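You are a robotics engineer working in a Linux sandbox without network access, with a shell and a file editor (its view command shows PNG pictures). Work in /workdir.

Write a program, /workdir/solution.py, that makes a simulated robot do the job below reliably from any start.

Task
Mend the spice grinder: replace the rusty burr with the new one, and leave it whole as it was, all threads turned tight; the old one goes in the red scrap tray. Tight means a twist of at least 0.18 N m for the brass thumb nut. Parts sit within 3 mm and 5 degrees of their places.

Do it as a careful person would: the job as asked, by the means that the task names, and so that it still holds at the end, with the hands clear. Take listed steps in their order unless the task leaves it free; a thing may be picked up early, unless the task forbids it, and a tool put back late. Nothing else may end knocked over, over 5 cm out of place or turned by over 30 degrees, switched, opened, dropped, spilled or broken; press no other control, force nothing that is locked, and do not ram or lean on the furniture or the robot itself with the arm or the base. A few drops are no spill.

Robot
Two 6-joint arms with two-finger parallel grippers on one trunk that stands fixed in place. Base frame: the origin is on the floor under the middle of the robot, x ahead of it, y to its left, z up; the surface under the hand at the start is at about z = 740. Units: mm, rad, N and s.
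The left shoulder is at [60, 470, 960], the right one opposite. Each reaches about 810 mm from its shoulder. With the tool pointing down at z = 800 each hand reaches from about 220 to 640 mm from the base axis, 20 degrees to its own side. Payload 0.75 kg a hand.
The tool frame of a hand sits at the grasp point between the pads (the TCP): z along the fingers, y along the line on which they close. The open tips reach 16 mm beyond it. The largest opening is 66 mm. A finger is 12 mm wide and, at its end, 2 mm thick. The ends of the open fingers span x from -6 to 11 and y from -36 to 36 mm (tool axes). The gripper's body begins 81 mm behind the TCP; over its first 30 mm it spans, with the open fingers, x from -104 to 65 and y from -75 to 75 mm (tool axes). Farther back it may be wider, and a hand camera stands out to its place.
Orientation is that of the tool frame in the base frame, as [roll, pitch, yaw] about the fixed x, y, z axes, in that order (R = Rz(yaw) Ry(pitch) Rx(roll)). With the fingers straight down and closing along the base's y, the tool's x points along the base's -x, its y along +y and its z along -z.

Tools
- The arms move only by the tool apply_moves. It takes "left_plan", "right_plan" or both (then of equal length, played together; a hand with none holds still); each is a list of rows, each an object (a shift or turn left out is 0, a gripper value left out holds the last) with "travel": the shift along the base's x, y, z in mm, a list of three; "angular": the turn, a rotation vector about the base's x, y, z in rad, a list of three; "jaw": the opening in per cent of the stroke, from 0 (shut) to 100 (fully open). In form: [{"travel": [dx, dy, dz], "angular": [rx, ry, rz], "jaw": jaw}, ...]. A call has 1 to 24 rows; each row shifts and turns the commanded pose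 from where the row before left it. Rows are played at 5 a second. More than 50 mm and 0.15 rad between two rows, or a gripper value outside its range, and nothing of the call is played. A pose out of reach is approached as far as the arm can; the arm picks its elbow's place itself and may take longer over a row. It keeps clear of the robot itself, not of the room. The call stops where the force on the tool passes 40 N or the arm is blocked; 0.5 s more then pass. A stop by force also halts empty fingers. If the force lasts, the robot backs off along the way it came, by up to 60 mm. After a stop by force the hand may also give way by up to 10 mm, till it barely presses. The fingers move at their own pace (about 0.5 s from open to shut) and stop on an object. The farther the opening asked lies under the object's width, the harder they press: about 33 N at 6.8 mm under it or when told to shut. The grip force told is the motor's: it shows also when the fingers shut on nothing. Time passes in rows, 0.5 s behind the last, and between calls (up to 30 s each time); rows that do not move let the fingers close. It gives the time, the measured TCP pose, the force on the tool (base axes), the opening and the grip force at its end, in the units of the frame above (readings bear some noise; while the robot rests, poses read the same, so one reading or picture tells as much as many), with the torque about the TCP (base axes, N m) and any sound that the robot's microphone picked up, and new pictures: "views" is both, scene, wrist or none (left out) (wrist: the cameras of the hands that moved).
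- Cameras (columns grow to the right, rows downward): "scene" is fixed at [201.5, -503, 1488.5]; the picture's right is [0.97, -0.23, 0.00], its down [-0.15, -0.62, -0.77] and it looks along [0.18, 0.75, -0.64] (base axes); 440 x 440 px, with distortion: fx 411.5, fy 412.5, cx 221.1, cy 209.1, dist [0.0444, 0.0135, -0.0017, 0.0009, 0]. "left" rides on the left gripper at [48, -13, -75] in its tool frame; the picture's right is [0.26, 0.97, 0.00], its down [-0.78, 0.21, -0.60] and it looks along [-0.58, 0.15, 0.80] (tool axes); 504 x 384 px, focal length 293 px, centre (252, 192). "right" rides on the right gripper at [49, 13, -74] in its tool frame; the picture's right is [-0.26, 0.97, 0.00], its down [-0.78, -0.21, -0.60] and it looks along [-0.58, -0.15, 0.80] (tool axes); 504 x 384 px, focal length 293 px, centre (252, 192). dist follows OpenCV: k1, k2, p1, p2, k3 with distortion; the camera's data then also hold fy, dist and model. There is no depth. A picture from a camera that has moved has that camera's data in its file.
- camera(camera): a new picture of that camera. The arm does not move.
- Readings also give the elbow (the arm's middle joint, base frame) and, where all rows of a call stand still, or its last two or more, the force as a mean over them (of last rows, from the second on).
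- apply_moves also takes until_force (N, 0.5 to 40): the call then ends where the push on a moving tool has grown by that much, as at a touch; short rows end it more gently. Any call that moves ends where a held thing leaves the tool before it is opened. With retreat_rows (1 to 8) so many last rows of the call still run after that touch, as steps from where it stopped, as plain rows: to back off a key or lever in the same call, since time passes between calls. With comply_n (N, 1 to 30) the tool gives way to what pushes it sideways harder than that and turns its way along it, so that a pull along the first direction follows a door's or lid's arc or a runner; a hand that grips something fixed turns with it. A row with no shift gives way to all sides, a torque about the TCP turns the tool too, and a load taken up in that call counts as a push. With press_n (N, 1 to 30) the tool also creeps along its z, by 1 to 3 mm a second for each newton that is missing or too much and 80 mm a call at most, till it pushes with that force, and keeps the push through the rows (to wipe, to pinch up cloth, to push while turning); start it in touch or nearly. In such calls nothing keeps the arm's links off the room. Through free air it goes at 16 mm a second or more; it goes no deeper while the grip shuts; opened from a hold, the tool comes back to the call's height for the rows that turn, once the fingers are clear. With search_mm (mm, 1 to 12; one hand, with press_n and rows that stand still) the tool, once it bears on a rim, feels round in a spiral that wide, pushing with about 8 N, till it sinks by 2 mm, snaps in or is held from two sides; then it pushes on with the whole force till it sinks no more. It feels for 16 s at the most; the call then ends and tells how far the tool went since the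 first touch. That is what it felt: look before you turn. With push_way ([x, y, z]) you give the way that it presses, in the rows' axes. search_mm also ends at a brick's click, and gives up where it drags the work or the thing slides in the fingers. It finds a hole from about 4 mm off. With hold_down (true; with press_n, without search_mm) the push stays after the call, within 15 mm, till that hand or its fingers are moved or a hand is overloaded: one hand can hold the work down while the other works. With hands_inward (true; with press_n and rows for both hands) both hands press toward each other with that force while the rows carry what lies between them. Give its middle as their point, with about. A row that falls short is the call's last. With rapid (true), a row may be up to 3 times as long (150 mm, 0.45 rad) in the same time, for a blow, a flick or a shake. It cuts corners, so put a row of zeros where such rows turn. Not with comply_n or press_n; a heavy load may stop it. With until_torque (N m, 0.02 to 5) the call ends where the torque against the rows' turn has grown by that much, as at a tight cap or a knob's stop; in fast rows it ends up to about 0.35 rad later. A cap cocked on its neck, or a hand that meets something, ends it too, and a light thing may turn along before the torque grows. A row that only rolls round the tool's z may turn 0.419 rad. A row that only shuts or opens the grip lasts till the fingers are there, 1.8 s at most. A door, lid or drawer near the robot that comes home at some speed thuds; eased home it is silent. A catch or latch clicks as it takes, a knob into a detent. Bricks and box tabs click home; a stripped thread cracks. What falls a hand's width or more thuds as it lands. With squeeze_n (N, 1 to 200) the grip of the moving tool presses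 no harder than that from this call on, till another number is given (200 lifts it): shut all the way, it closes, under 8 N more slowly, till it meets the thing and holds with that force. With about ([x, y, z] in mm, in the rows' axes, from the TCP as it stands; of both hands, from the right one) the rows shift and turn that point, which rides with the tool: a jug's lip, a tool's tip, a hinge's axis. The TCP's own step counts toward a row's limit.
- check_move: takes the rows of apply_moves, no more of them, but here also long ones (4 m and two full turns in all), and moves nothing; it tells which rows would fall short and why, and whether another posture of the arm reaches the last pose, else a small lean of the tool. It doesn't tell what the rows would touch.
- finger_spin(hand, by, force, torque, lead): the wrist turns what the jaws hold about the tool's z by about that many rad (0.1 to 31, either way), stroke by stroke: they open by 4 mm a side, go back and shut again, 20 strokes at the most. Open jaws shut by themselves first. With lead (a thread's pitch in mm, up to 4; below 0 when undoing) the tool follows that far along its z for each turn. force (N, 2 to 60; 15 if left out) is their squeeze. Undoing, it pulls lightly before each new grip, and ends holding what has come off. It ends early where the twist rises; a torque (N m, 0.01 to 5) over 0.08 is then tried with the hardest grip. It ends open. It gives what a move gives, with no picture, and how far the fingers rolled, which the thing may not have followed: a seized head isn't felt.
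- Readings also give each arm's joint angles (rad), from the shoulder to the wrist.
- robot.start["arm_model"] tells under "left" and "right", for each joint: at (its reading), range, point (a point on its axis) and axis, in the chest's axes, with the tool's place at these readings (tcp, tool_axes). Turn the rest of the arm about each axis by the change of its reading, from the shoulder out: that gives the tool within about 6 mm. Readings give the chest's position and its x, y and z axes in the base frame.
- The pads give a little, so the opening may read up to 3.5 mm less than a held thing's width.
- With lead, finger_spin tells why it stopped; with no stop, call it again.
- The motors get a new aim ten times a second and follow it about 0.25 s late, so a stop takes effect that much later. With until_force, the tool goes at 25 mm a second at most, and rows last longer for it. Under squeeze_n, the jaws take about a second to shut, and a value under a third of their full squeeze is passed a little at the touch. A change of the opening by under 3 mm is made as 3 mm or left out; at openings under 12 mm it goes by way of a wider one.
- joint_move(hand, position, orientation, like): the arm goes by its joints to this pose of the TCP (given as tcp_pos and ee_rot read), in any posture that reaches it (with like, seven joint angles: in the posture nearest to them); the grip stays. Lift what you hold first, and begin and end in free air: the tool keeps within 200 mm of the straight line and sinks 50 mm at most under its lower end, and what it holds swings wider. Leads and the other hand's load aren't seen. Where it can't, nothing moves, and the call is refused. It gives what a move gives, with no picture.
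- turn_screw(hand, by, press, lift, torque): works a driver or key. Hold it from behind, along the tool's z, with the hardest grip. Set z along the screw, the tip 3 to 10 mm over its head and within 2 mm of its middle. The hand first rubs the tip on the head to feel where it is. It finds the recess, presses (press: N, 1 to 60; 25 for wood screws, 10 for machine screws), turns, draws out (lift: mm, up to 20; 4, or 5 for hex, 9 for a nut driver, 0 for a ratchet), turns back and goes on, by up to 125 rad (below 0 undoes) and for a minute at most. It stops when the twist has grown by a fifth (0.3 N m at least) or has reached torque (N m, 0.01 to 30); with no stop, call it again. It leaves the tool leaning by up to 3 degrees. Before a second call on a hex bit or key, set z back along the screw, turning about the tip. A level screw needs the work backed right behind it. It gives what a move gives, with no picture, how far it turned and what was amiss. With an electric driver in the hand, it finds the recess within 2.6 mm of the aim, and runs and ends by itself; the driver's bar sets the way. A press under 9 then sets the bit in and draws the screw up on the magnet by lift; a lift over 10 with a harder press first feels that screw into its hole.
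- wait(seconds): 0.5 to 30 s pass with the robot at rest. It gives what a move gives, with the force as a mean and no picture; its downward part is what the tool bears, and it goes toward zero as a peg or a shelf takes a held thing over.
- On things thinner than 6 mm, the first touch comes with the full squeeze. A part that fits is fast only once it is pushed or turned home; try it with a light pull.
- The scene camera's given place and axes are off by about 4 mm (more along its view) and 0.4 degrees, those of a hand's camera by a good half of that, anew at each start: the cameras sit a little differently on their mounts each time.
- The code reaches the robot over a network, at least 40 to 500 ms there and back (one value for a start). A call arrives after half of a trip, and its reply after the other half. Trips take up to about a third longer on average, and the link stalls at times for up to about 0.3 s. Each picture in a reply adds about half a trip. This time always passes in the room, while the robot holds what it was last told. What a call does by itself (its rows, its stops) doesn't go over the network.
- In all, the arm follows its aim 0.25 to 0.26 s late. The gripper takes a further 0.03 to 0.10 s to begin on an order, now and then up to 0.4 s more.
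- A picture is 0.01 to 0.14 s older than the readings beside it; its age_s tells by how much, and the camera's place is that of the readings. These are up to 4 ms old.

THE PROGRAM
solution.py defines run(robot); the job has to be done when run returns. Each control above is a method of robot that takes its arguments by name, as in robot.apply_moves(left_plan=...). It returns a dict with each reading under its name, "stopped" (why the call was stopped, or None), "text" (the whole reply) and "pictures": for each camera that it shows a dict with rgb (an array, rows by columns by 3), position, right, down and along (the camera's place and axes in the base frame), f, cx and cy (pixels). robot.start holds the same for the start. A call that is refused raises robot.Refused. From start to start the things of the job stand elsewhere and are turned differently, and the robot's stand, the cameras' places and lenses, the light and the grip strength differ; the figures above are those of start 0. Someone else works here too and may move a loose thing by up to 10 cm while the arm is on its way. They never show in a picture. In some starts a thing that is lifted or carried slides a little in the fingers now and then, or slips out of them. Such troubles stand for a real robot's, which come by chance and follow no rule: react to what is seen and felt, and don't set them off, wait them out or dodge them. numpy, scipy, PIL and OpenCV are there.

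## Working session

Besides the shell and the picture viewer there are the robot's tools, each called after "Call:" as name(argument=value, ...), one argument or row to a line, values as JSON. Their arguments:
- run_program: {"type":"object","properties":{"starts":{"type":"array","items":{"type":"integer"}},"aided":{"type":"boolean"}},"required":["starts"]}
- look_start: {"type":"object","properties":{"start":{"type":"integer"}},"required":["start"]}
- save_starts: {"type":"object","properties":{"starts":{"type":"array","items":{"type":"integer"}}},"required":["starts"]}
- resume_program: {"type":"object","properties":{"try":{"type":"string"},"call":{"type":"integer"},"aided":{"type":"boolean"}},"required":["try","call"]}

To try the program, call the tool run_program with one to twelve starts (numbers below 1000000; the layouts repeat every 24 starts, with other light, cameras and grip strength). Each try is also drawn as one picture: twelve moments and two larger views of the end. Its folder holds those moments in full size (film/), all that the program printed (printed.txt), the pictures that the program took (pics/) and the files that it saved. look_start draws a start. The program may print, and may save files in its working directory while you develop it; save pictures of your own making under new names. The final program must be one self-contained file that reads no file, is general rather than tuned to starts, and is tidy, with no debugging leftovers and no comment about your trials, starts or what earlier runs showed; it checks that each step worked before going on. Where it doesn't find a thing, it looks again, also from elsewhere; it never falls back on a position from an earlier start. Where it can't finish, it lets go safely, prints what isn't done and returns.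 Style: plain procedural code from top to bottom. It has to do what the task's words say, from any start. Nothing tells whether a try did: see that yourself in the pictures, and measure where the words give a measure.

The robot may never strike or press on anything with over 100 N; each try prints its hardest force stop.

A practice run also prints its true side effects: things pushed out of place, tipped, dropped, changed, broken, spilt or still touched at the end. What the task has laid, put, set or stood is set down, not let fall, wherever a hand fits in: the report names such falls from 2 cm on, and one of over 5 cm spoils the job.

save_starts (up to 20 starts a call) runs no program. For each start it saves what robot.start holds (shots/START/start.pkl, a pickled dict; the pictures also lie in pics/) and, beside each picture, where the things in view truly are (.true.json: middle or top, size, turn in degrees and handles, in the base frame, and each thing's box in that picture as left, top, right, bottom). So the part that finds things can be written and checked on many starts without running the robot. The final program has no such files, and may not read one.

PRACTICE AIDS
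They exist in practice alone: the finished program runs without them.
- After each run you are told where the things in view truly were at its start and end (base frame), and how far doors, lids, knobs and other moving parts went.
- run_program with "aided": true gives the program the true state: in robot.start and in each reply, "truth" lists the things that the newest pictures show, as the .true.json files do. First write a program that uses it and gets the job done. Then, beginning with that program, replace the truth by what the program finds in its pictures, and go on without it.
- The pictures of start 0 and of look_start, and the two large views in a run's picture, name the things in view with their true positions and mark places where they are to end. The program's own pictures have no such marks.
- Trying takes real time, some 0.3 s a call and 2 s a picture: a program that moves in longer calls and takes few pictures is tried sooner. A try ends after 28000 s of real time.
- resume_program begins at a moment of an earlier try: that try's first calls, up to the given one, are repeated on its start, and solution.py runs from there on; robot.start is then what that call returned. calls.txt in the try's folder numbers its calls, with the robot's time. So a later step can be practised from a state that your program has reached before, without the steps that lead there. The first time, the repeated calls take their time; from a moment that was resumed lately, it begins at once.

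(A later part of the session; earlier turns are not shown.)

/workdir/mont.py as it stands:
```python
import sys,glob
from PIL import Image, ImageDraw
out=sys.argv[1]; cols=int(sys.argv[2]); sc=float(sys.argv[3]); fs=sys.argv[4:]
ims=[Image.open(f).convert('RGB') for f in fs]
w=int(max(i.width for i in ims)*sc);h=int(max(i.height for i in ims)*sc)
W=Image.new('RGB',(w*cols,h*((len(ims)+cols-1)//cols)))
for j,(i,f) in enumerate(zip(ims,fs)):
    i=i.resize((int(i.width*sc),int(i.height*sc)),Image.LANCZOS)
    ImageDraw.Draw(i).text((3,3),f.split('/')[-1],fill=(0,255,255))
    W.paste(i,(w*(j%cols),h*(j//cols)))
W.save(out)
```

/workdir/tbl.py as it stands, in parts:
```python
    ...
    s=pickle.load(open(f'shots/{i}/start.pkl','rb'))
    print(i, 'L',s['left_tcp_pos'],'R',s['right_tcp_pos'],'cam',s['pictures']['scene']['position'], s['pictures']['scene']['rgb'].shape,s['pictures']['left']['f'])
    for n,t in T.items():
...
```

```bash
cd /workdir; head -38 runs/005_start10/printed.txt | cut -c6-; python3 mont.py pics/m.png 4 0.9 $(ls runs/005_start10/pics/*left.png)
```

```text
[ 300 -300 1100] err [-0.4  2.3  5. ] [ 0.21  0.23 -0.21] None 2.4 [1.5, 0.8, 0.6]
[ 300.  150. 1020.] err [0.  2.1 1.8] [-0.59  0.43  0.5 ] None 4.4 [-0.1, -0.8, 0.8]
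[ 300.  150. 1020.] err [0.4 2.  1.2] [-0.63  0.39  0.5 ] None 5.2 [0.1, -0.1, 0.7]
[ 300.  150. 1020.] err [0.3 2.  1. ] [-0.59  0.43  0.39] None 6.0 [0.7, -0.1, 1.2]
[ 300.  150. 1020.] err [0.2 2.  0.9] [-0.59  0.43  0.39] None 6.9 [0.1, 0.2, 1.8]
[ 301.5  150.  1020. ] err [-1.2  1.8 -0.4] [-0.43  0.59  0.33] None 7.7 [-1.5, 1.3, -0.3]
[ 303.  150. 1020.] err [-3.   2.1 -0.9] [-0.23  0.63 -0.01] None 8.5 [-0.5, 1.4, -0.8]
[ 304.5  150.  1020. ] err [-3.9  2.6 -1.9] [-0.15  0.71 -0.01] None 9.3 [-1.2, 1.2, -0.3]
[ 306.  150. 1020.] err [-4.8  2.7 -2.6] [-0.02  0.83 -0.01] None 10.1 [-2.1, 1.8, -0.6]
[ 307.5  150.  1020. ] err [-3.7  2.9 -2.6] [-0.02  0.83 -0.01] None 10.9 [-2.2, 1.3, 0.0]
[ 309.  150. 1020.] err [-4.5  3.3 -2.5] [-0.02  0.83 -0.01] None 11.8 [-1.3, 2.2, -0.7]
[ 307.5  150.  1020. ] err [-2.7  3.4 -2.4] [-0.02  0.83 -0.01] None 12.6 [-1.4, 2.7, -1.1]
[ 306.  150. 1020.] err [-0.8  2.9 -2.4] [-0.06  0.79 -0.01] None 13.4 [0.7, 0.2, 0.7]
[ 304.5  150.  1020. ] err [ 0.8  2.7 -2.5] [-0.15  0.71 -0.01] None 14.2 [1.0, -0.8, 0.8]
[ 303.  150. 1020.] err [ 2.1  2.6 -2.6] [-0.15  0.71  0.11] None 15.0 [0.6, -1.1, 1.9]
[ 301.5  150.  1020. ] err [ 2.8  1.8 -2.6] [-0.15  0.71  0.11] None 15.8 [1.1, -0.4, 0.1]
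[ 300.  150. 1020.] err [ 2.2  1.7 -4.2] [0.06 0.92 0.11] None 16.6 [1.6, -2.3, 0.0]
[ 298.5  150.  1020. ] err [ 2.4  2.1 -5. ] [0.22 1.08 0.11] None 17.4 [2.2, -1.9, 0.3]
[ 297.  150. 1020.] err [ 2.3  2.2 -5.2] [0.22 1.08 0.11] None 18.2 [2.5, -2.3, 1.3]
[ 297.   151.5 1020. ] err [ 1.9  1.1 -4.9] [0.22 1.08 0.11] None 19.1 [1.8, -1.1, 0.4]
[ 297.  153. 1020.] err [ 0.9  0.8 -5.4] [0.14 1.   0.11] None 19.9 [2.3, -2.5, 0.4]
[ 297.   154.5 1020. ] err [ 0.1  0.2 -4.5] [0.14 1.   0.11] None 20.7 [1.8, -2.7, 0.7]
[ 297.  156. 1020.] err [-0.4 -0.6 -5. ] [0.22 1.08 0.11] None 21.5 [1.3, -2.7, 1.3]
[ 297.   157.5 1020. ] err [-1.  -0.8 -4.5] [ 0.14  1.   -0.01] None 22.3 [1.9, -2.1, -0.1]
[ 297.  159. 1020.] err [-1.8 -0.9 -5.4] [ 0.18  1.04 -0.01] None 23.1 [2.6, -3.3, 0.3]
[ 297.   157.5 1020. ] err [-1.8  0.7 -5.4] [ 0.18  1.04 -0.01] None 24.0 [1.2, -0.2, -0.6]
[ 297.  156. 1020.] err [-1.9  2.4 -5.3] [ 0.18  1.04 -0.01] None 24.8 [-0.7, 0.2, -0.6]
[ 297.   154.5 1020. ] err [-2.   4.  -5.2] [ 0.26  1.12 -0.01] None 25.6 [-1.0, 0.2, -0.8]
[ 297.  153. 1020.] err [-1.2  5.2 -3.5] [ 0.14  1.   -0.01] None 26.4 [-1.3, 1.9, -0.2]
[ 297.   151.5 1020. ] err [-1.   5.  -2.5] [0.02 0.87 0.11] None 27.2 [-1.6, 1.7, -2.0]
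[ 297.  150. 1020.] err [-0.6  5.5 -2.5] [0.02 0.87 0.11] None 28.0 [-2.2, 2.2, -1.8]
[ 297.   148.5 1020. ] err [-1.7  5.7 -2.6] [0.02 0.87 0.11] None 28.9 [-0.8, 1.4, -0.3]
[ 297.  147. 1020.] err [-1.4  5.9 -2.4] [0.02 0.87 0.11] None 29.7 [-1.0, 2.4, -1.2]
[ 297.   147.  1021.5] err [-1.5  5.5 -2.5] [0.06 0.92 0.11] None 30.5 [-1.9, 2.7, -1.0]
[ 297.  147. 1023.] err [-1.6  6.  -3.2] [0.14 1.   0.11] None 31.3 [-0.6, 1.8, -1.1]
[ 297.   147.  1024.5] err [-0.9  5.2 -3.1] [0.06 0.92 0.11] None 32.1 [-1.1, 1.9, -0.7]
[ 297.  147. 1026.] err [-1.6  5.3 -3.8] [0.14 1.   0.11] None 32.9 [-0.9, 1.6, -0.5]
[ 297.   147.  1027.5] err [-1.4  5.1 -3.7] [0.14 1.   0.11] None 33.7 [-1.3, 2.6, -1.3]
```

View /workdir/pics/m.png

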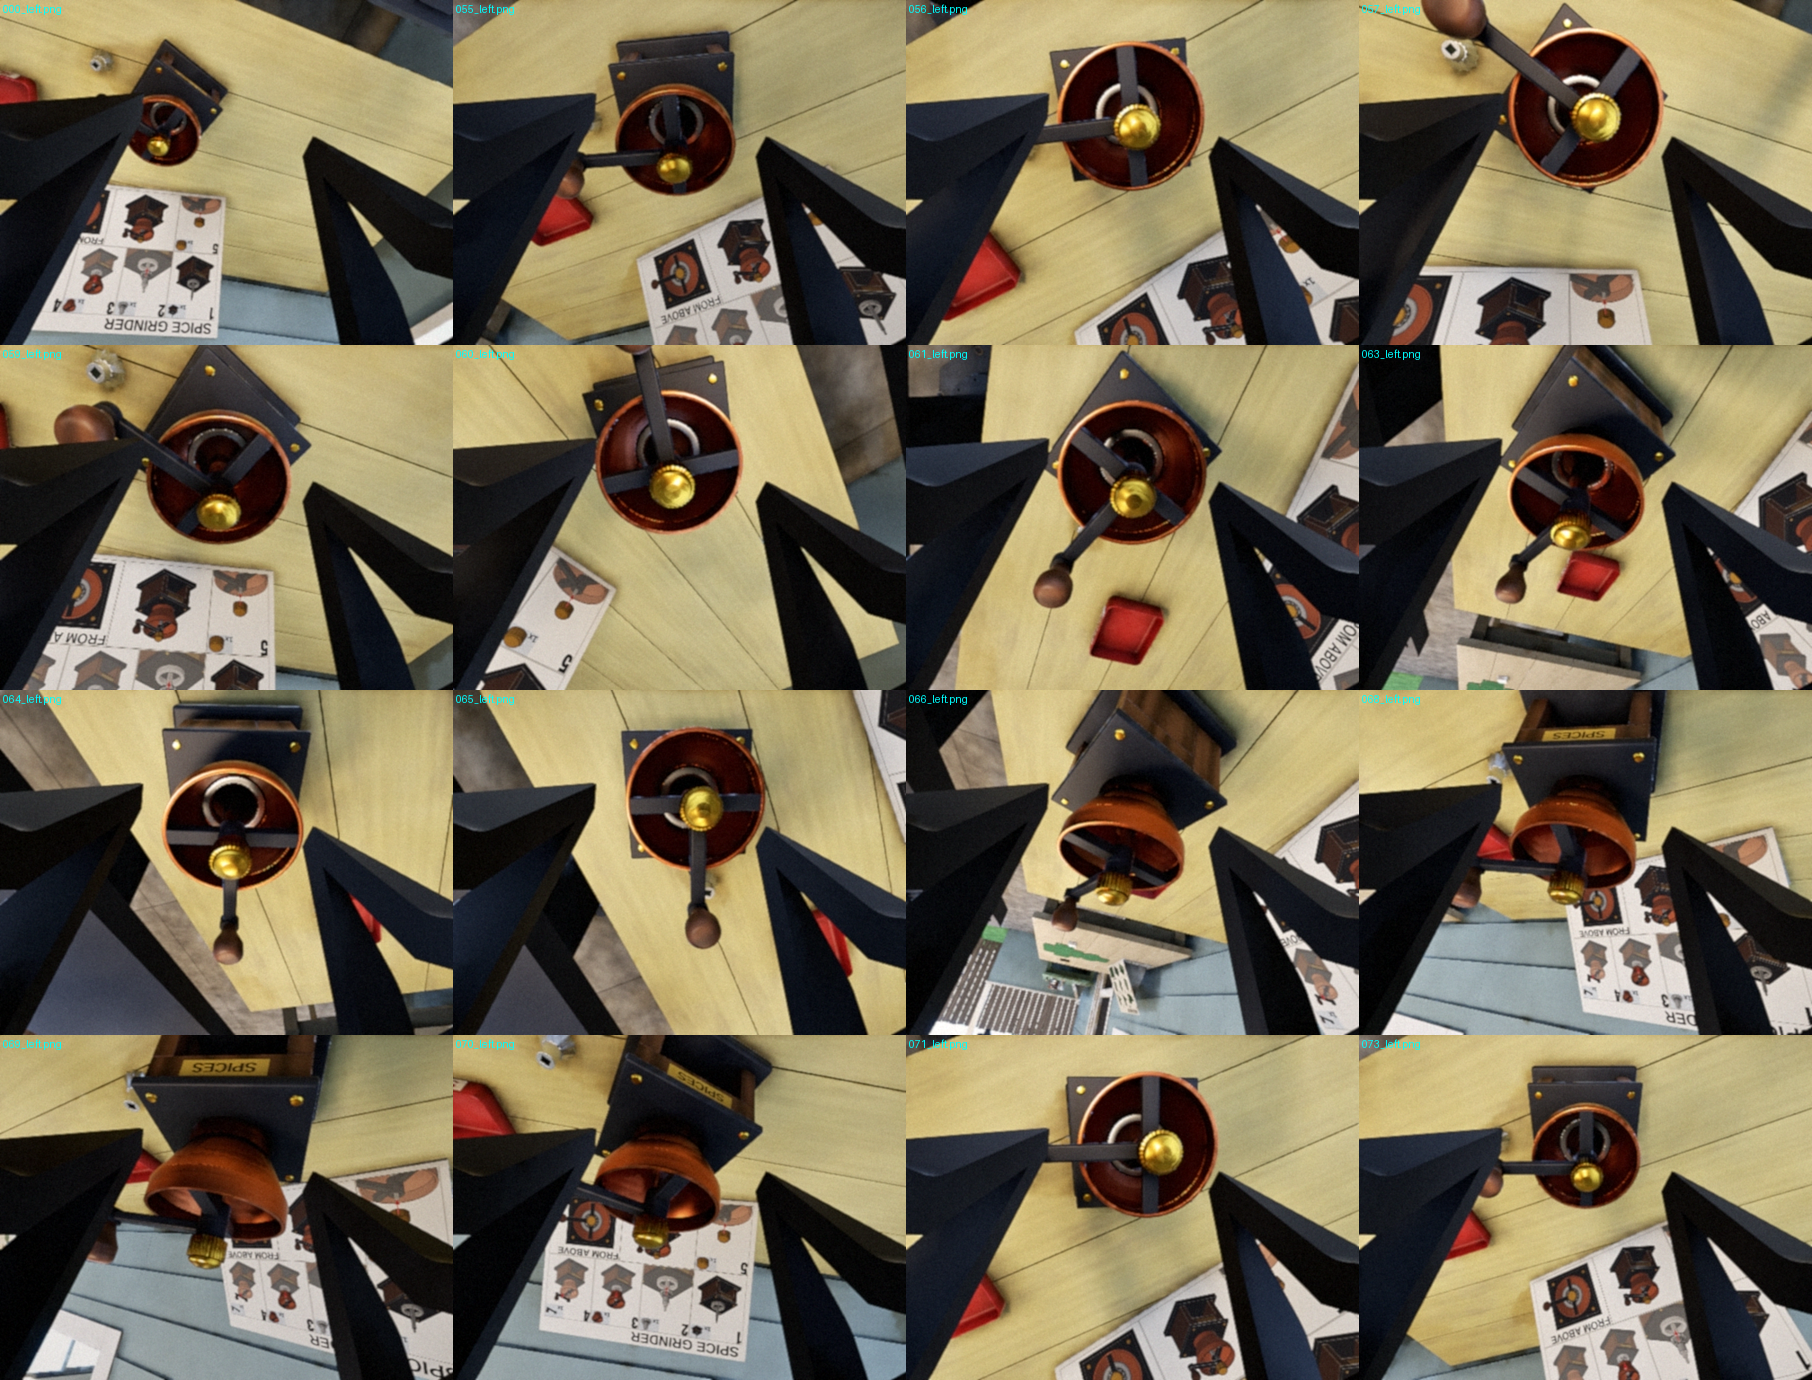

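```bash
mkdir -p /workdir/dev; cd /workdir/dev; cat > geo.py <<'E'
import numpy as np, cv2
from scipy.spatial.transform import Rotation
from scipy.optimize import least_squares
from scipy.ndimage import map_coordinates, gaussian_filter1d

def frame(p=(0,0,0), rotvec=(0,0,0)):
    T=np.eye(4); T[:3,:3]=Rotation.from_rotvec(rotvec).as_matrix(); T[:3,3]=p; return T
def inv(T): return np.linalg.inv(T)
def carry(T,P): return np.asarray(P,float)@T[:3,:3].T+T[:3,3]
def rotvec(T): return Rotation.from_matrix(T[:3,:3]).as_rotvec()
def cam_pose(pic):
    T=np.eye(4); T[:3,:3]=Rotation.from_matrix(np.column_stack([pic['right'],pic['down'],pic['along']])).as_matrix(); T[:3,3]=pic['position']; return T
def pixels(pic,C):
    xy=C[...,:2]/np.maximum(C[...,2:],1e-3)
    if 'dist' in pic:
        k1,k2,p1,p2,k3=pic['dist']; x,y=xy[...,0],xy[...,1]; r=x*x+y*y; g=1+r*(k1+r*(k2+r*k3))
        xy=np.stack([x*g+2*p1*x*y+p2*(r+2*x*x), y*g+p1*(r+2*y*y)+2*p2*x*y],-1)
    return xy*[pic['f'],pic.get('fy',pic['f'])]+[pic['cx']-.5,pic['cy']-.5]
def rays(pic,uv):
    uv=np.asarray(uv,float); s=np.array([pic['f'],pic.get('fy',pic['f'])])
    d=np.ones(uv.shape[:-1]+(3,)); d[...,:2]=(uv-[pic['cx']-.5,pic['cy']-.5])/s
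    if 'dist' in pic:
        for _ in range(3): d[...,:2]+=(uv-pixels(pic,d))/s
    return d
MAT=dict(table=(185,165,90),iron=(35,35,40),wood=(60,32,15),brass=(170,130,30),copper=(120,45,15),inside=(50,10,5),knob=(100,55,35),steel=(150,150,150),white=(180,175,165),rust=(80,35,15),red=(140,20,20),finger=(10,10,12),hole=(10,10,10))
NAMES=list(MAT); COL=np.array([MAT[n] for n in NAMES],float)
def lathe(mat,prof,at=(0,0)): return ('lathe',NAMES.index(mat),np.array(prof,float),np.array([at[0],at[1],0.]))
def box(mat,lo,hi): return ('box',NAMES.index(mat),np.array(lo,float),np.array(hi,float))
def hit(s,o,d):
    with np.errstate(all='ignore'):
        if s[0]=='box':
            a=(s[2]-o)/d; b=(s[3]-o)/d
            t0=np.minimum(a,b).max(1); t1=np.maximum(a,b).min(1)
            return np.where((t0<t1)&(t0>0),t0,np.inf)
        o=o-s[3]; best=np.full(len(d),np.inf)
        for (r0,z0),(r1,z1) in zip(s[2][:-1],s[2][1:]):
            if abs(z1-z0)<1e-6:
                t=(z0-o[2])/d[:,2]; r=np.hypot(o[0]+t*d[:,0],o[1]+t*d[:,1])
                best=np.where((r>=min(r0,r1))&(r<=max(r0,r1))&(t>0)&(t<best),t,best); continue
            k=(r1-r0)/(z1-z0); e=r0+k*(o[2]-z0); g=k*d[:,2]
            A=d[:,0]**2+d[:,1]**2-g*g; B=o[0]*d[:,0]+o[1]*d[:,1]-e*g; C=o[0]**2+o[1]**2-e*e
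            w=np.sqrt(B*B-A*C)
            for t in ((-B-w)/A,(-B+w)/A):
                z=o[2]+t*d[:,2]
                best=np.where((z>=min(z0,z1))&(z<=max(z0,z1))&(t>0)&(t<best),t,best)
        return best
def cast(scene,d):
    """scene: list of (solids, pose in camera)"""
    depth=np.full(len(d),np.inf); mat=np.zeros(len(d),int)
    for solids,T in scene:
        Ti=inv(T); o=Ti[:3,3]; dd=d@Ti[:3,:3].T
        for s in solids:
            t=hit(s,o,dd); near=t<depth; depth[near]=t[near]; mat[near]=s[1]
    return depth,mat
def outline(solids,eye):
    P=[];D=[];F=[]
    for i,s in enumerate(solids):
        k=0
        def add(p,d):
            nonlocal k
            P.append(p);D.append(np.broadcast_to(d,p.shape));F.append(np.full(len(p),i*100+k));k+=1
        if s[0]=='box':
            u=(np.arange(32)+.5)/32
            for ax in range(3):
                for a in (2,3):
                    for b in (2,3):
                        p=np.zeros((32,3)); p[:,ax]=s[2][ax]+u*(s[3][ax]-s[2][ax]); p[:,(ax+1)%3]=s[a][(ax+1)%3]; p[:,(ax+2)%3]=s[b][(ax+2)%3]
                        add(p,np.eye(3)[ax])
        else:
            a=np.arange(96)*np.pi/48; e=eye-s[3]
            for r,z in s[2]:
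                if r>0: add(np.column_stack([r*np.cos(a),r*np.sin(a),0*a+z])+s[3],np.column_stack([-np.sin(a),np.cos(a),0*a]))
            u=(np.arange(12)+.5)/12
            for (r0,z0),(r1,z1) in zip(s[2][:-1],s[2][1:]):
                if abs(z1-z0)<1e-6: continue
                c=(r0+(r1-r0)/(z1-z0)*(e[2]-z0))/max(np.hypot(e[0],e[1]),1e-6)
                for sg in (-1,1):
                    b=np.arctan2(e[1],e[0])+sg*np.arccos(np.clip(c,-1,1))
                    p0=np.array([r0*np.cos(b),r0*np.sin(b),z0]); p1=np.array([r1*np.cos(b),r1*np.sin(b),z1])
                    add(p0+u[:,None]*(p1-p0)+s[3],(p1-p0)/np.linalg.norm(p1-p0))
    return np.concatenate(P),np.concatenate(D),np.concatenate(F)
def edges(pic,solids,T,others=(),mask=None,reach=6):
    P,D,F=outline(solids,inv(T)[:3,3])
    C=carry(T,P); uv=pixels(pic,C); t=pixels(pic,carry(T,P+.1*D))-uv
    n=np.column_stack([-t[:,1],t[:,0]]); n/=np.linalg.norm(n,axis=1)[:,None]+1e-12
    H,W=pic['rgb'].shape[:2]
    ok=(C[:,2]>20)&(uv[:,0]>4)&(uv[:,0]<W-5)&(uv[:,1]>4)&(uv[:,1]<H-5)
    idx=np.flatnonzero(ok)
    if mask is not None: idx=idx[~mask[uv[idx,1].round().astype(int),uv[idx,0].round().astype(int)]]
    scene=[(solids,T)]+list(others)
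    z0,m0=cast(scene,rays(pic,uv[idx]-.25*n[idx])); z1,m1=cast(scene,rays(pic,uv[idx]+.25*n[idx]))
    k=(m0!=m1)&(np.minimum(z0,z1)>C[idx,2]-4)&(np.minimum(z0,z1)<C[idx,2]+6)
    idx,m0,m1=idx[k],m0[k],m1[k]
    k=(cast(scene,rays(pic,uv[idx]-2*n[idx]))[1]==m0)&(cast(scene,rays(pic,uv[idx]+2*n[idx]))[1]==m1)
    idx,m0,m1=idx[k],m0[k],m1[k]
    cell=(uv[idx]//3).astype(int); _,k=np.unique(cell[:,0]*1000+cell[:,1],return_index=True)
    idx,m0,m1=idx[k],m0[k],m1[k]
    want=COL[m1]-COL[m0]; size=np.linalg.norm(want,axis=1); want=want/size[:,None]
    s=np.arange(-reach-2,reach+2.01,.5); tt=np.column_stack([n[idx,1],-n[idx,0]])
    img=pic['rgb'].astype(np.float32); prof=0
    for w in (-1,0,1):
        g=(uv[idx,None]+w*tt[:,None]+s[None,:,None]*n[idx,None]).astype(np.float32)
        prof=prof+(cv2.remap(img,g[...,0],g[...,1],cv2.INTER_LINEAR,borderMode=cv2.BORDER_REPLICATE)*want[:,None]).sum(2)/3
    grad=gaussian_filter1d(prof,1.4,axis=1,order=1,mode='nearest')*2
    peak=(grad[:,1:-1]>=grad[:,:-2])&(grad[:,1:-1]>grad[:,2:])
    sc=np.where(peak&(np.abs(s[1:-1])<=reach),grad[:,1:-1]*np.exp(-.5*(s[1:-1]/reach)**2),0)
    j=sc.argmax(1)+1; r=np.arange(len(j)); a,b,c=grad[r,j-1],grad[r,j],grad[r,j+1]
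    off=s[j]+.25*(a-c)/np.minimum(a-2*b+c,-1e-6)
    good=(sc.max(1)>0)&(b>np.maximum(3,.06*size))
    return dict(idx=idx[good],P=P[idx][good],F=F[idx][good],uv=(uv[idx]+off[:,None]*n[idx])[good],n=n[idx][good],sign=np.sign(want.sum(1))[good],str=b[good],tried=len(idx),m=np.stack([m0,m1],1)[good],all=uv[idx])
def resid(pic,e,T,P=None):
    return ((pixels(pic,carry(T,e['P'] if P is None else P))-e['uv'])*e['n']).sum(1)
def draw(pic,es,k=3,crop=None,gamma=.7):
    im=(255*(pic['rgb']/255.)**gamma).astype(np.uint8)
    im=cv2.resize(im,None,fx=k,fy=k,interpolation=cv2.INTER_CUBIC)
    for e in es:
        for p in e['all']: cv2.circle(im,tuple(np.round((p+.5)*k-.5).astype(int).tolist()),1,(0,255,255),-1)
        for p in e['uv']: cv2.circle(im,tuple(np.round((p+.5)*k-.5).astype(int).tolist()),0,(255,0,255),-1)
    if crop is not None: im=im[crop[1]*k:crop[3]*k,crop[0]*k:crop[2]*k]
    return im
def tile(ims,cols,path):
    h=max(i.shape[0] for i in ims);w=max(i.shape[1] for i in ims)
    W=np.zeros((h*((len(ims)+cols-1)//cols),w*cols,3),np.uint8)
    for j,i in enumerate(ims): W[h*(j//cols):h*(j//cols)+i.shape[0],w*(j%cols):w*(j%cols)+i.shape[1]]=i
    cv2.imwrite(path,W[...,::-1])
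E
cat > m0.py <<'E'
from geo import *
D0=dict(pl=64.,pz=92.,sc=52.,sr=4.,fz=10.,bw=58.,hr=51.5,hz=168.,hm=50.,hmz=156.,cr=32.,cz=112.,wall=2.5,bw2=6.,bz=165.,kx=85.,aw=5.,az0=178.,az1=183.,nz=199.,nr=13.,ring=26.,ringi=21.,ringz=110.)
def model(d):
    base=[box('iron',(-70,-70,0),(70,70,d['fz'])),box('wood',(-d['bw'],-d['bw'],d['fz']),(d['bw'],d['bw'],d['pz'])),box('iron',(-d['pl'],-d['pl'],d['pz']),(d['pl'],d['pl'],100))]
    base+=[lathe('brass',[(d['sr'],100),(d['sr'],100.8),(0,102)],(a*d['sc'],b*d['sc'])) for a in(-1,1) for b in(-1,1)]
    base+=[lathe('white',[(d['ring'],100),(d['ring'],d['ringz']),(d['ringi'],d['ringz'])])]
    hop=[lathe('copper',[(d['cr'],100),(d['cr'],d['cz']),(d['hm'],d['hmz']),(d['hr'],d['hz']),(d['hr']-d['wall'],d['hz'])]),lathe('inside',[(d['hr']-d['wall'],d['hz']),(d['hm']-d['wall'],d['hmz']),(d['cr']-d['wall'],d['cz']),(d['cr']-d['wall'],100.1),(0,100.1)]),box('iron',(-d['bw2'],-48,d['bz']-6),(d['bw2'],48,d['bz'])),lathe('iron',[(11,155),(11,172),(0,172)])]
    crank=[lathe('iron',[(11,172),(11,184),(0,184)]),box('iron',(0,-d['aw'],d['az0']),(d['kx'],d['aw'],d['az1'])),lathe('knob',[(6,186),(9,194),(12.5,201),(13,205),(11,210),(6,213.3),(0,214)],(d['kx'],0))]
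    nut=[lathe('brass',[(d['nr'],184),(d['nr'],d['nz']),(11,d['nz']+.1),(9,202.5),(5,204.5),(0,205)])]
    return base+hop+crank+nut
E
cat > t1.py <<'E'
from m0 import *
import pickle,json
ims=[]
for i in (2,6,16,14,10,13):
    s=pickle.load(open(f'../shots/{i}/start.pkl','rb')); t=json.load(open(f'../shots/{i}/pics/000_scene.true.json'))['things'][0]
    pic=s['pictures']['scene']; G=frame(t['centre'][:2]+[740],(0,0,np.radians(t['yaw'])))
    T=inv(cam_pose(pic))@G; M=model(D0)
    for reach in (6,4,3,2):
        e=edges(pic,M,T,reach=reach)
        x=least_squares(lambda x:np.r_[resid(pic,e,T@frame(x[:3],x[3:])),x[:3]/5,x[3:]/.005],np.zeros(6),loss='soft_l1',f_scale=.5).x
        T=T@frame(x[:3],x[3:])
    e=edges(pic,M,T,reach=3)
    c=pixels(pic,carry(T,[0,0,100])).astype(int)
    ims.append(draw(pic,[e],4,(c[0]-70,c[1]-100,c[0]+70,c[1]+80)))
tile(ims,3,'../pics/m.png')
E
python3 t1.py
```

```text
(no output)
```

View /workdir/pics/m.png

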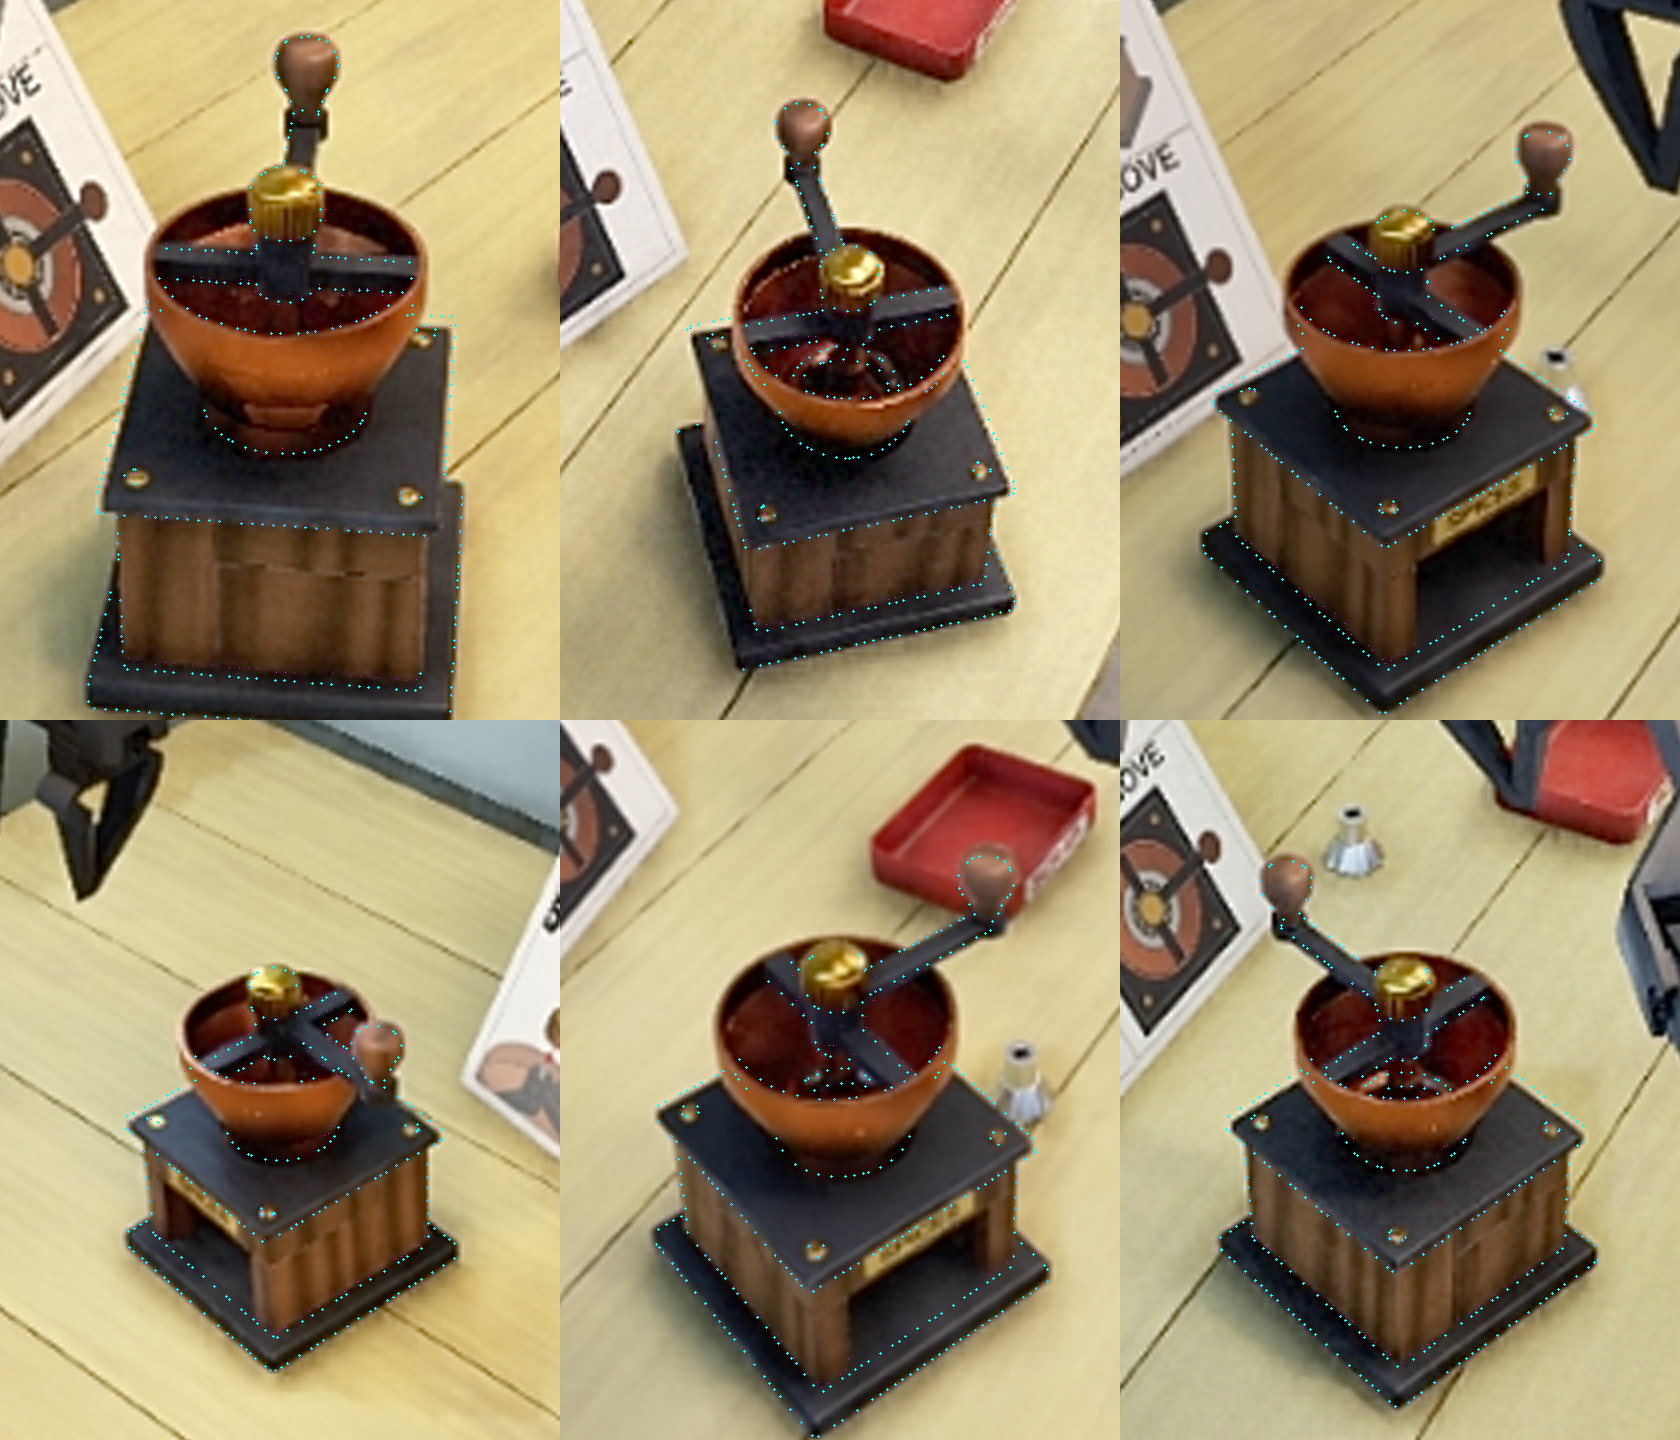

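```bash
cd /workdir/dev; cat >> geo.py <<'E'
def coarse(pic,solids,T,mask=None,span=50,others=()):
    P=outline(solids,inv(T)[:3,3])[0]; uv=pixels(pic,carry(T,P)); H,W=pic['rgb'].shape[:2]
    lo=np.maximum(uv.min(0)-12,-span); hi=np.minimum(uv.max(0)+12,[W+span,H+span])
    lo=(lo//2).astype(int); hi=(hi//2).astype(int)
    g=np.stack(np.meshgrid(np.arange(lo[0],hi[0]),np.arange(lo[1],hi[1])),-1)
    z,m=cast([(solids,T)],rays(pic,g.reshape(-1,2)*2+.5))
    tpl=COL[m].reshape(g.shape[:2]+(3,)).astype(np.float32); w=cv2.dilate((m>0).reshape(g.shape[:2]).astype(np.uint8),np.ones((7,7))).astype(np.float32)
    img=cv2.resize(pic['rgb'],(W//2,H//2),interpolation=cv2.INTER_AREA).astype(np.float32)
    ok=np.ones(img.shape[:2],np.float32) if mask is None else (~mask[::2,::2]).astype(np.float32)
    pad=span+2; img=np.pad(img,((pad,pad),(pad,pad),(0,0))); ok=np.pad(ok,pad); s=span//2
    sl=(slice(lo[1]+pad-s,hi[1]+pad+s),slice(lo[0]+pad-s,hi[0]+pad+s)); img=img[sl]; ok=ok[sl]
    cc=lambda a,b: cv2.matchTemplate(np.ascontiguousarray(a),np.ascontiguousarray(b),cv2.TM_CCORR)
    n=3*cc(ok,w)+1e-3; sa=cc(img.sum(2)*ok,w); sb=cc(ok,tpl.sum(2)*w)
    sab=cc(img*ok[...,None],tpl*w[...,None])-sa*sb/n; saa=cc((img**2).sum(2)*ok,w)-sa*sa/n; sbb=cc(ok,(tpl**2).sum(2)*w)-sb*sb/n
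    sc=sab/np.sqrt(np.maximum(saa*sbb,1))*(n/n.max())**.2
    y,x=np.unravel_index(sc.argmax(),sc.shape); sh=2*np.array([x-s,y-s])
    c=np.clip((uv.min(0)+uv.max(0))/2,0,[W,H]); a=rays(pic,c); b=rays(pic,c+sh); a/=np.linalg.norm(a); b/=np.linalg.norm(b)
    return frame(rotvec=np.cross(a,b))@T, sc.max()
def fmask():
    m=np.zeros((384,504),np.uint8)
    cv2.fillPoly(m,[np.array([(0,88),(168,82),(168,135),(35,384),(0,384)]),np.array([(345,135),(365,135),(504,205),(504,384),(385,384),(330,180)])],1)
    return m>0
def fit1(pic,M,T,mask=None,reaches=(10,6,4,3,2),others=()):
    for reach in reaches:
        e=edges(pic,M,T,others,reach=reach,mask=mask)
        x=least_squares(lambda x:np.r_[resid(pic,e,T@frame(x[:3],x[3:])),x[:3]/30,x[3:]/.1],np.zeros(6),loss='cauchy',f_scale=reach/5).x
        T=T@frame(x[:3],x[3:])
    return T,e
E
cat > t2.py <<'E'
from m0 import *
import pickle,json,time
np.set_printoptions(precision=2,suppress=True,linewidth=150)
V=[]
for run,(x,y,yaw) in (('005_start10',(418,193,-111)),('004_start0',(362,90,-132))):
    G=frame((x,y,740),(0,0,np.radians(yaw)))
    for j,r in enumerate(pickle.load(open(f'../runs/{run}/log.pkl','rb'))):
        if 'left' not in r['pictures']: continue
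        if run[2]=='4' and j in(2,3,4,5): continue
        pic=r['pictures']['left']; T0=inv(cam_pose(pic))@G; M=model(D0)
        T,sc=coarse(pic,M,T0,fmask()); T,e=fit1(pic,M,T,fmask())
        V.append(dict(pic=pic,T=T,G=G,r=r,mask=fmask(),run=run))
for i in range(24):
    s=pickle.load(open(f'../shots/{i}/start.pkl','rb')); t=json.load(open(f'../shots/{i}/pics/000_scene.true.json'))['things'][0]
    if i in (0,5,20,22,7): continue
    pic=s['pictures']['scene']; G=frame(t['centre'][:2]+[740],(0,0,np.radians(t['yaw'])))
    T,e=fit1(pic,M,inv(cam_pose(pic))@G,reaches=(6,4,3))
    V.append(dict(pic=pic,T=T,G=G,mask=None,run='s'))
d=dict(D0); keys=[k for k in d]
for it in range(4):
    M=model(d); H=np.eye(len(keys)+1)/2.**2; g=np.r_[[(d[k]-D0[k])/4 for k in keys],0]
    for v in V:
        v['T'],e=fit1(v['pic'],M,v['T'],v['mask'],(3,2.5)); v['e']=e; T=v['T']; eye=inv(T)[:3,3]
        r0=resid(v['pic'],e,T,outline(M,eye)[0][e['idx']])
        Jp=np.array([(resid(v['pic'],e,T@frame(x[:3],x[3:]))-resid(v['pic'],e,T))/1e-4 for x in np.eye(6)*1e-4]).T
        Jd=np.array([(resid(v['pic'],e,T,outline(model({**d,k:d[k]+.01}),eye)[0][e['idx']])-r0)/.01 for k in keys]+[e['sign']]).T
        w=1/np.sqrt(1+(r0/.5)**2); Jp*=w[:,None]; Jd*=w[:,None]; r0=r0*w
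        Jd-=Jp@np.linalg.lstsq(Jp,Jd,rcond=None)[0]
        H+=Jd.T@Jd; g+=Jd.T@r0
    dx=-np.linalg.solve(H,g)
    for k,x in zip(keys,dx): d[k]+=x
    print({k:round(float(x),1) for k,x in d.items()},'bias',dx[-1])
for v in V:
    if v['run']=='s': continue
    true=v['G']@inv(v['T']); read=cam_pose(v['pic']); tool=frame(v['r']['left_tcp_pos'],Rotation.from_euler('xyz',v['r']['left_ee_rot']).as_rotvec())
    tt=true@inv(read)@tool
    print(v['run'],tt[:3,3]-tool[:3,3],np.degrees(rotvec(true@inv(read))),len(v['e']['P']),np.median(abs(resid(v['pic'],v['e'],v['T']))).round(2),np.array(v['r']['left_joint angles']))
pickle.dump((V,d),open('V.pkl','wb'))
tile([draw(v['pic'],[v['e']],3,(110,0,400,250)) for v in [V[i] for i in (4,8,12,19)]],2,'../pics/m.png')
E
time python3 t2.py
```

```text
{'pl': 63.1, 'pz': 91.9, 'sc': 51.6, 'sr': 3.8, 'fz': 12.5, 'bw': 57.9, 'hr': 51.8, 'hz': 167.8, 'hm': 50.0, 'hmz': 156.5, 'cr': 31.4, 'cz': 111.5, 'wall': 2.7, 'bw2': 6.1, 'bz': 165.8, 'kx': 84.9, 'aw': 5.0, 'az0': 178.0, 'az1': 182.5, 'nz': 199.1, 'nr': 13.0, 'ring': 26.3, 'ringi': 21.4, 'ringz': 109.9} bias -0.008690089933019928
{'pl': 62.6, 'pz': 91.7, 'sc': 51.3, 'sr': 3.7, 'fz': 14.0, 'bw': 57.8, 'hr': 52.1, 'hz': 167.7, 'hm': 50.0, 'hmz': 156.7, 'cr': 31.1, 'cz': 110.3, 'wall': 2.8, 'bw2': 6.1, 'bz': 166.4, 'kx': 85.1, 'aw': 5.0, 'az0': 178.3, 'az1': 182.0, 'nz': 199.2, 'nr': 13.1, 'ring': 26.7, 'ringi': 21.9, 'ringz': 110.0} bias -0.037233675376593584
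{'pl': 62.2, 'pz': 91.4, 'sc': 51.1, 'sr': 3.6, 'fz': 14.5, 'bw': 57.8, 'hr': 52.3, 'hz': 167.7, 'hm': 49.8, 'hmz': 156.2, 'cr': 30.8, 'cz': 109.2, 'wall': 2.9, 'bw2': 6.1, 'bz': 167.1, 'kx': 85.2, 'aw': 5.1, 'az0': 178.6, 'az1': 181.6, 'nz': 199.4, 'nr': 13.2, 'ring': 27.1, 'ringi': 22.1, 'ringz': 110.5} bias -0.04654393385135825
{'pl': 61.8, 'pz': 91.3, 'sc': 50.9, 'sr': 3.5, 'fz': 14.6, 'bw': 57.7, 'hr': 52.4, 'hz': 167.7, 'hm': 49.6, 'hmz': 155.8, 'cr': 30.8, 'cz': 109.1, 'wall': 2.9, 'bw2': 6.1, 'bz': 167.5, 'kx': 85.4, 'aw': 5.1, 'az0': 178.7, 'az1': 181.1, 'nz': 199.4, 'nr': 13.3, 'ring': 27.5, 'ringi': 22.3, 'ringz': 110.8} bias -0.06413660524265166
005_start10 [0.13 0.09 8.41] [0.55 0.52 3.88] 263 0.39 [ 0.85 -0.07  0.    1.32 -0.    1.92  0.85]
005_start10 [-0.96 -0.63  2.35] [0.58 0.49 3.85] 455 0.4 [ 0.67  0.11  0.    1.53  0.01  1.54 -0.11]
005_start10 [-3.92  3.11  0.8 ] [ 0.59 -2.35  3.2 ] 406 0.42 [ 0.69  0.66  0.    0.8  -0.01  2.05 -0.1 ]
005_start10 [-0.84 -0.73  0.09] [ 2.62 -0.42  2.95] 445 0.4 [0.58 0.65 0.   0.84 0.21 1.96 0.62]
005_start10 [2.32 0.44 2.23] [0.15 1.3  3.49] 427 0.33 [0.74 0.24 0.   1.47 0.01 1.45 0.74]
005_start10 [1.36 0.99 0.41] [0.62 1.04 3.4 ] 412 0.43 [0.64 0.37 0.   1.24 0.16 1.58 1.32]
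005_start10 [ 0.77 -0.15  0.71] [ 0.69 -0.56  4.12] 515 0.47 [ 0.69  0.35  0.    1.29 -0.12  1.64 -0.87]
005_start10 [ 1.02 -0.31  2.29] [1.83 0.38 3.48] 468 0.61 [ 0.44  0.13  0.    1.65  0.17  1.32 -1.17]
005_start10 [-0.13  0.6   1.35] [ 0.83 -0.18  4.12] 598 0.47 [ 0.54  0.32  0.    1.34  0.01  1.52 -1.72]
005_start10 [ 1.82  1.74 -0.72] [-1.36 -0.16  2.97] 470 0.49 [ 0.82  0.31  0.    1.31 -0.33  1.61 -1.45]
005_start10 [0.18 2.46 2.72] [1.08 1.59 2.89] 382 0.6 [ 0.22  0.07  0.    1.87  0.47  1.18 -1.54]
005_start10 [-1.16  1.71  3.7 ] [-0.64  2.14  2.86] 374 0.56 [ 0.59 -0.27  0.    2.24  0.15  0.76 -0.29]
005_start10 [-2.9   1.88  4.42] [-0.82  2.44  2.41] 370 0.54 [ 0.57 -0.23  0.    2.42  0.39  0.38 -0.56]
005_start10 [-3.47  1.64  3.22] [-1.81  0.39  3.15] 285 0.5 [ 1.   -0.14  0.    2.11 -0.4   0.9   1.02]
005_start10 [ 1.02  1.45 -0.32] [ 1.25 -0.16  3.89] 443 0.54 [ 0.72  0.78  0.    0.56 -0.02  2.19  0.03]
005_start10 [ 2.07 -0.34  2.72] [0.9  0.36 3.56] 485 0.59 [0.71 0.16 0.   1.35 0.01 1.68 0.02]
004_start0 [ 7.48 11.11  3.2 ] [-2.3   3.91  1.37] 273 0.35 [ 0.86 -0.    0.    1.38  0.    1.78  0.86]
004_start0 [ 3.56 -0.13 -0.49] [-0.38  2.71  2.12] 408 0.46 [ 0.92  0.33  0.    1.24 -0.01  1.56  0.11]
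004_start0 [ 3.71  1.43 -0.8 ] [-0.76  2.67  2.14] 399 0.42 [ 0.91  0.43  0.    1.2  -0.01  1.51  0.12]
004_start0 [ 4.59  4.5  -1.73] [-0.88  2.7   3.77] 325 0.4 [ 0.91  0.47  0.    1.16 -0.02  1.52  0.91]
004_start0 [ 2.93  6.9  -1.68] [-0.91  2.28  2.21] 321 0.28 [ 0.91  0.47  0.    1.16 -0.02  1.52  1.69]
004_start0 [ 2.47  2.54 -1.1 ] [-1.28  1.82  1.71] 418 0.42 [0.89 0.51 0.   0.87 0.02 1.79 0.12]
004_start0 [0.19 1.72 2.81] [-0.62  2.94  3.01] 299 0.38 [ 0.89 -0.22  0.    2.05  0.    0.97  0.01]
004_start0 [ 1.73  9.45 -1.8 ] [-1.82  1.81  3.75] 218 0.5 [ 0.87 -0.21  0.    2.52 -0.21  0.03  0.21]
real	0m36.815s
user	0m42.334s
sys	0m0.323s
```

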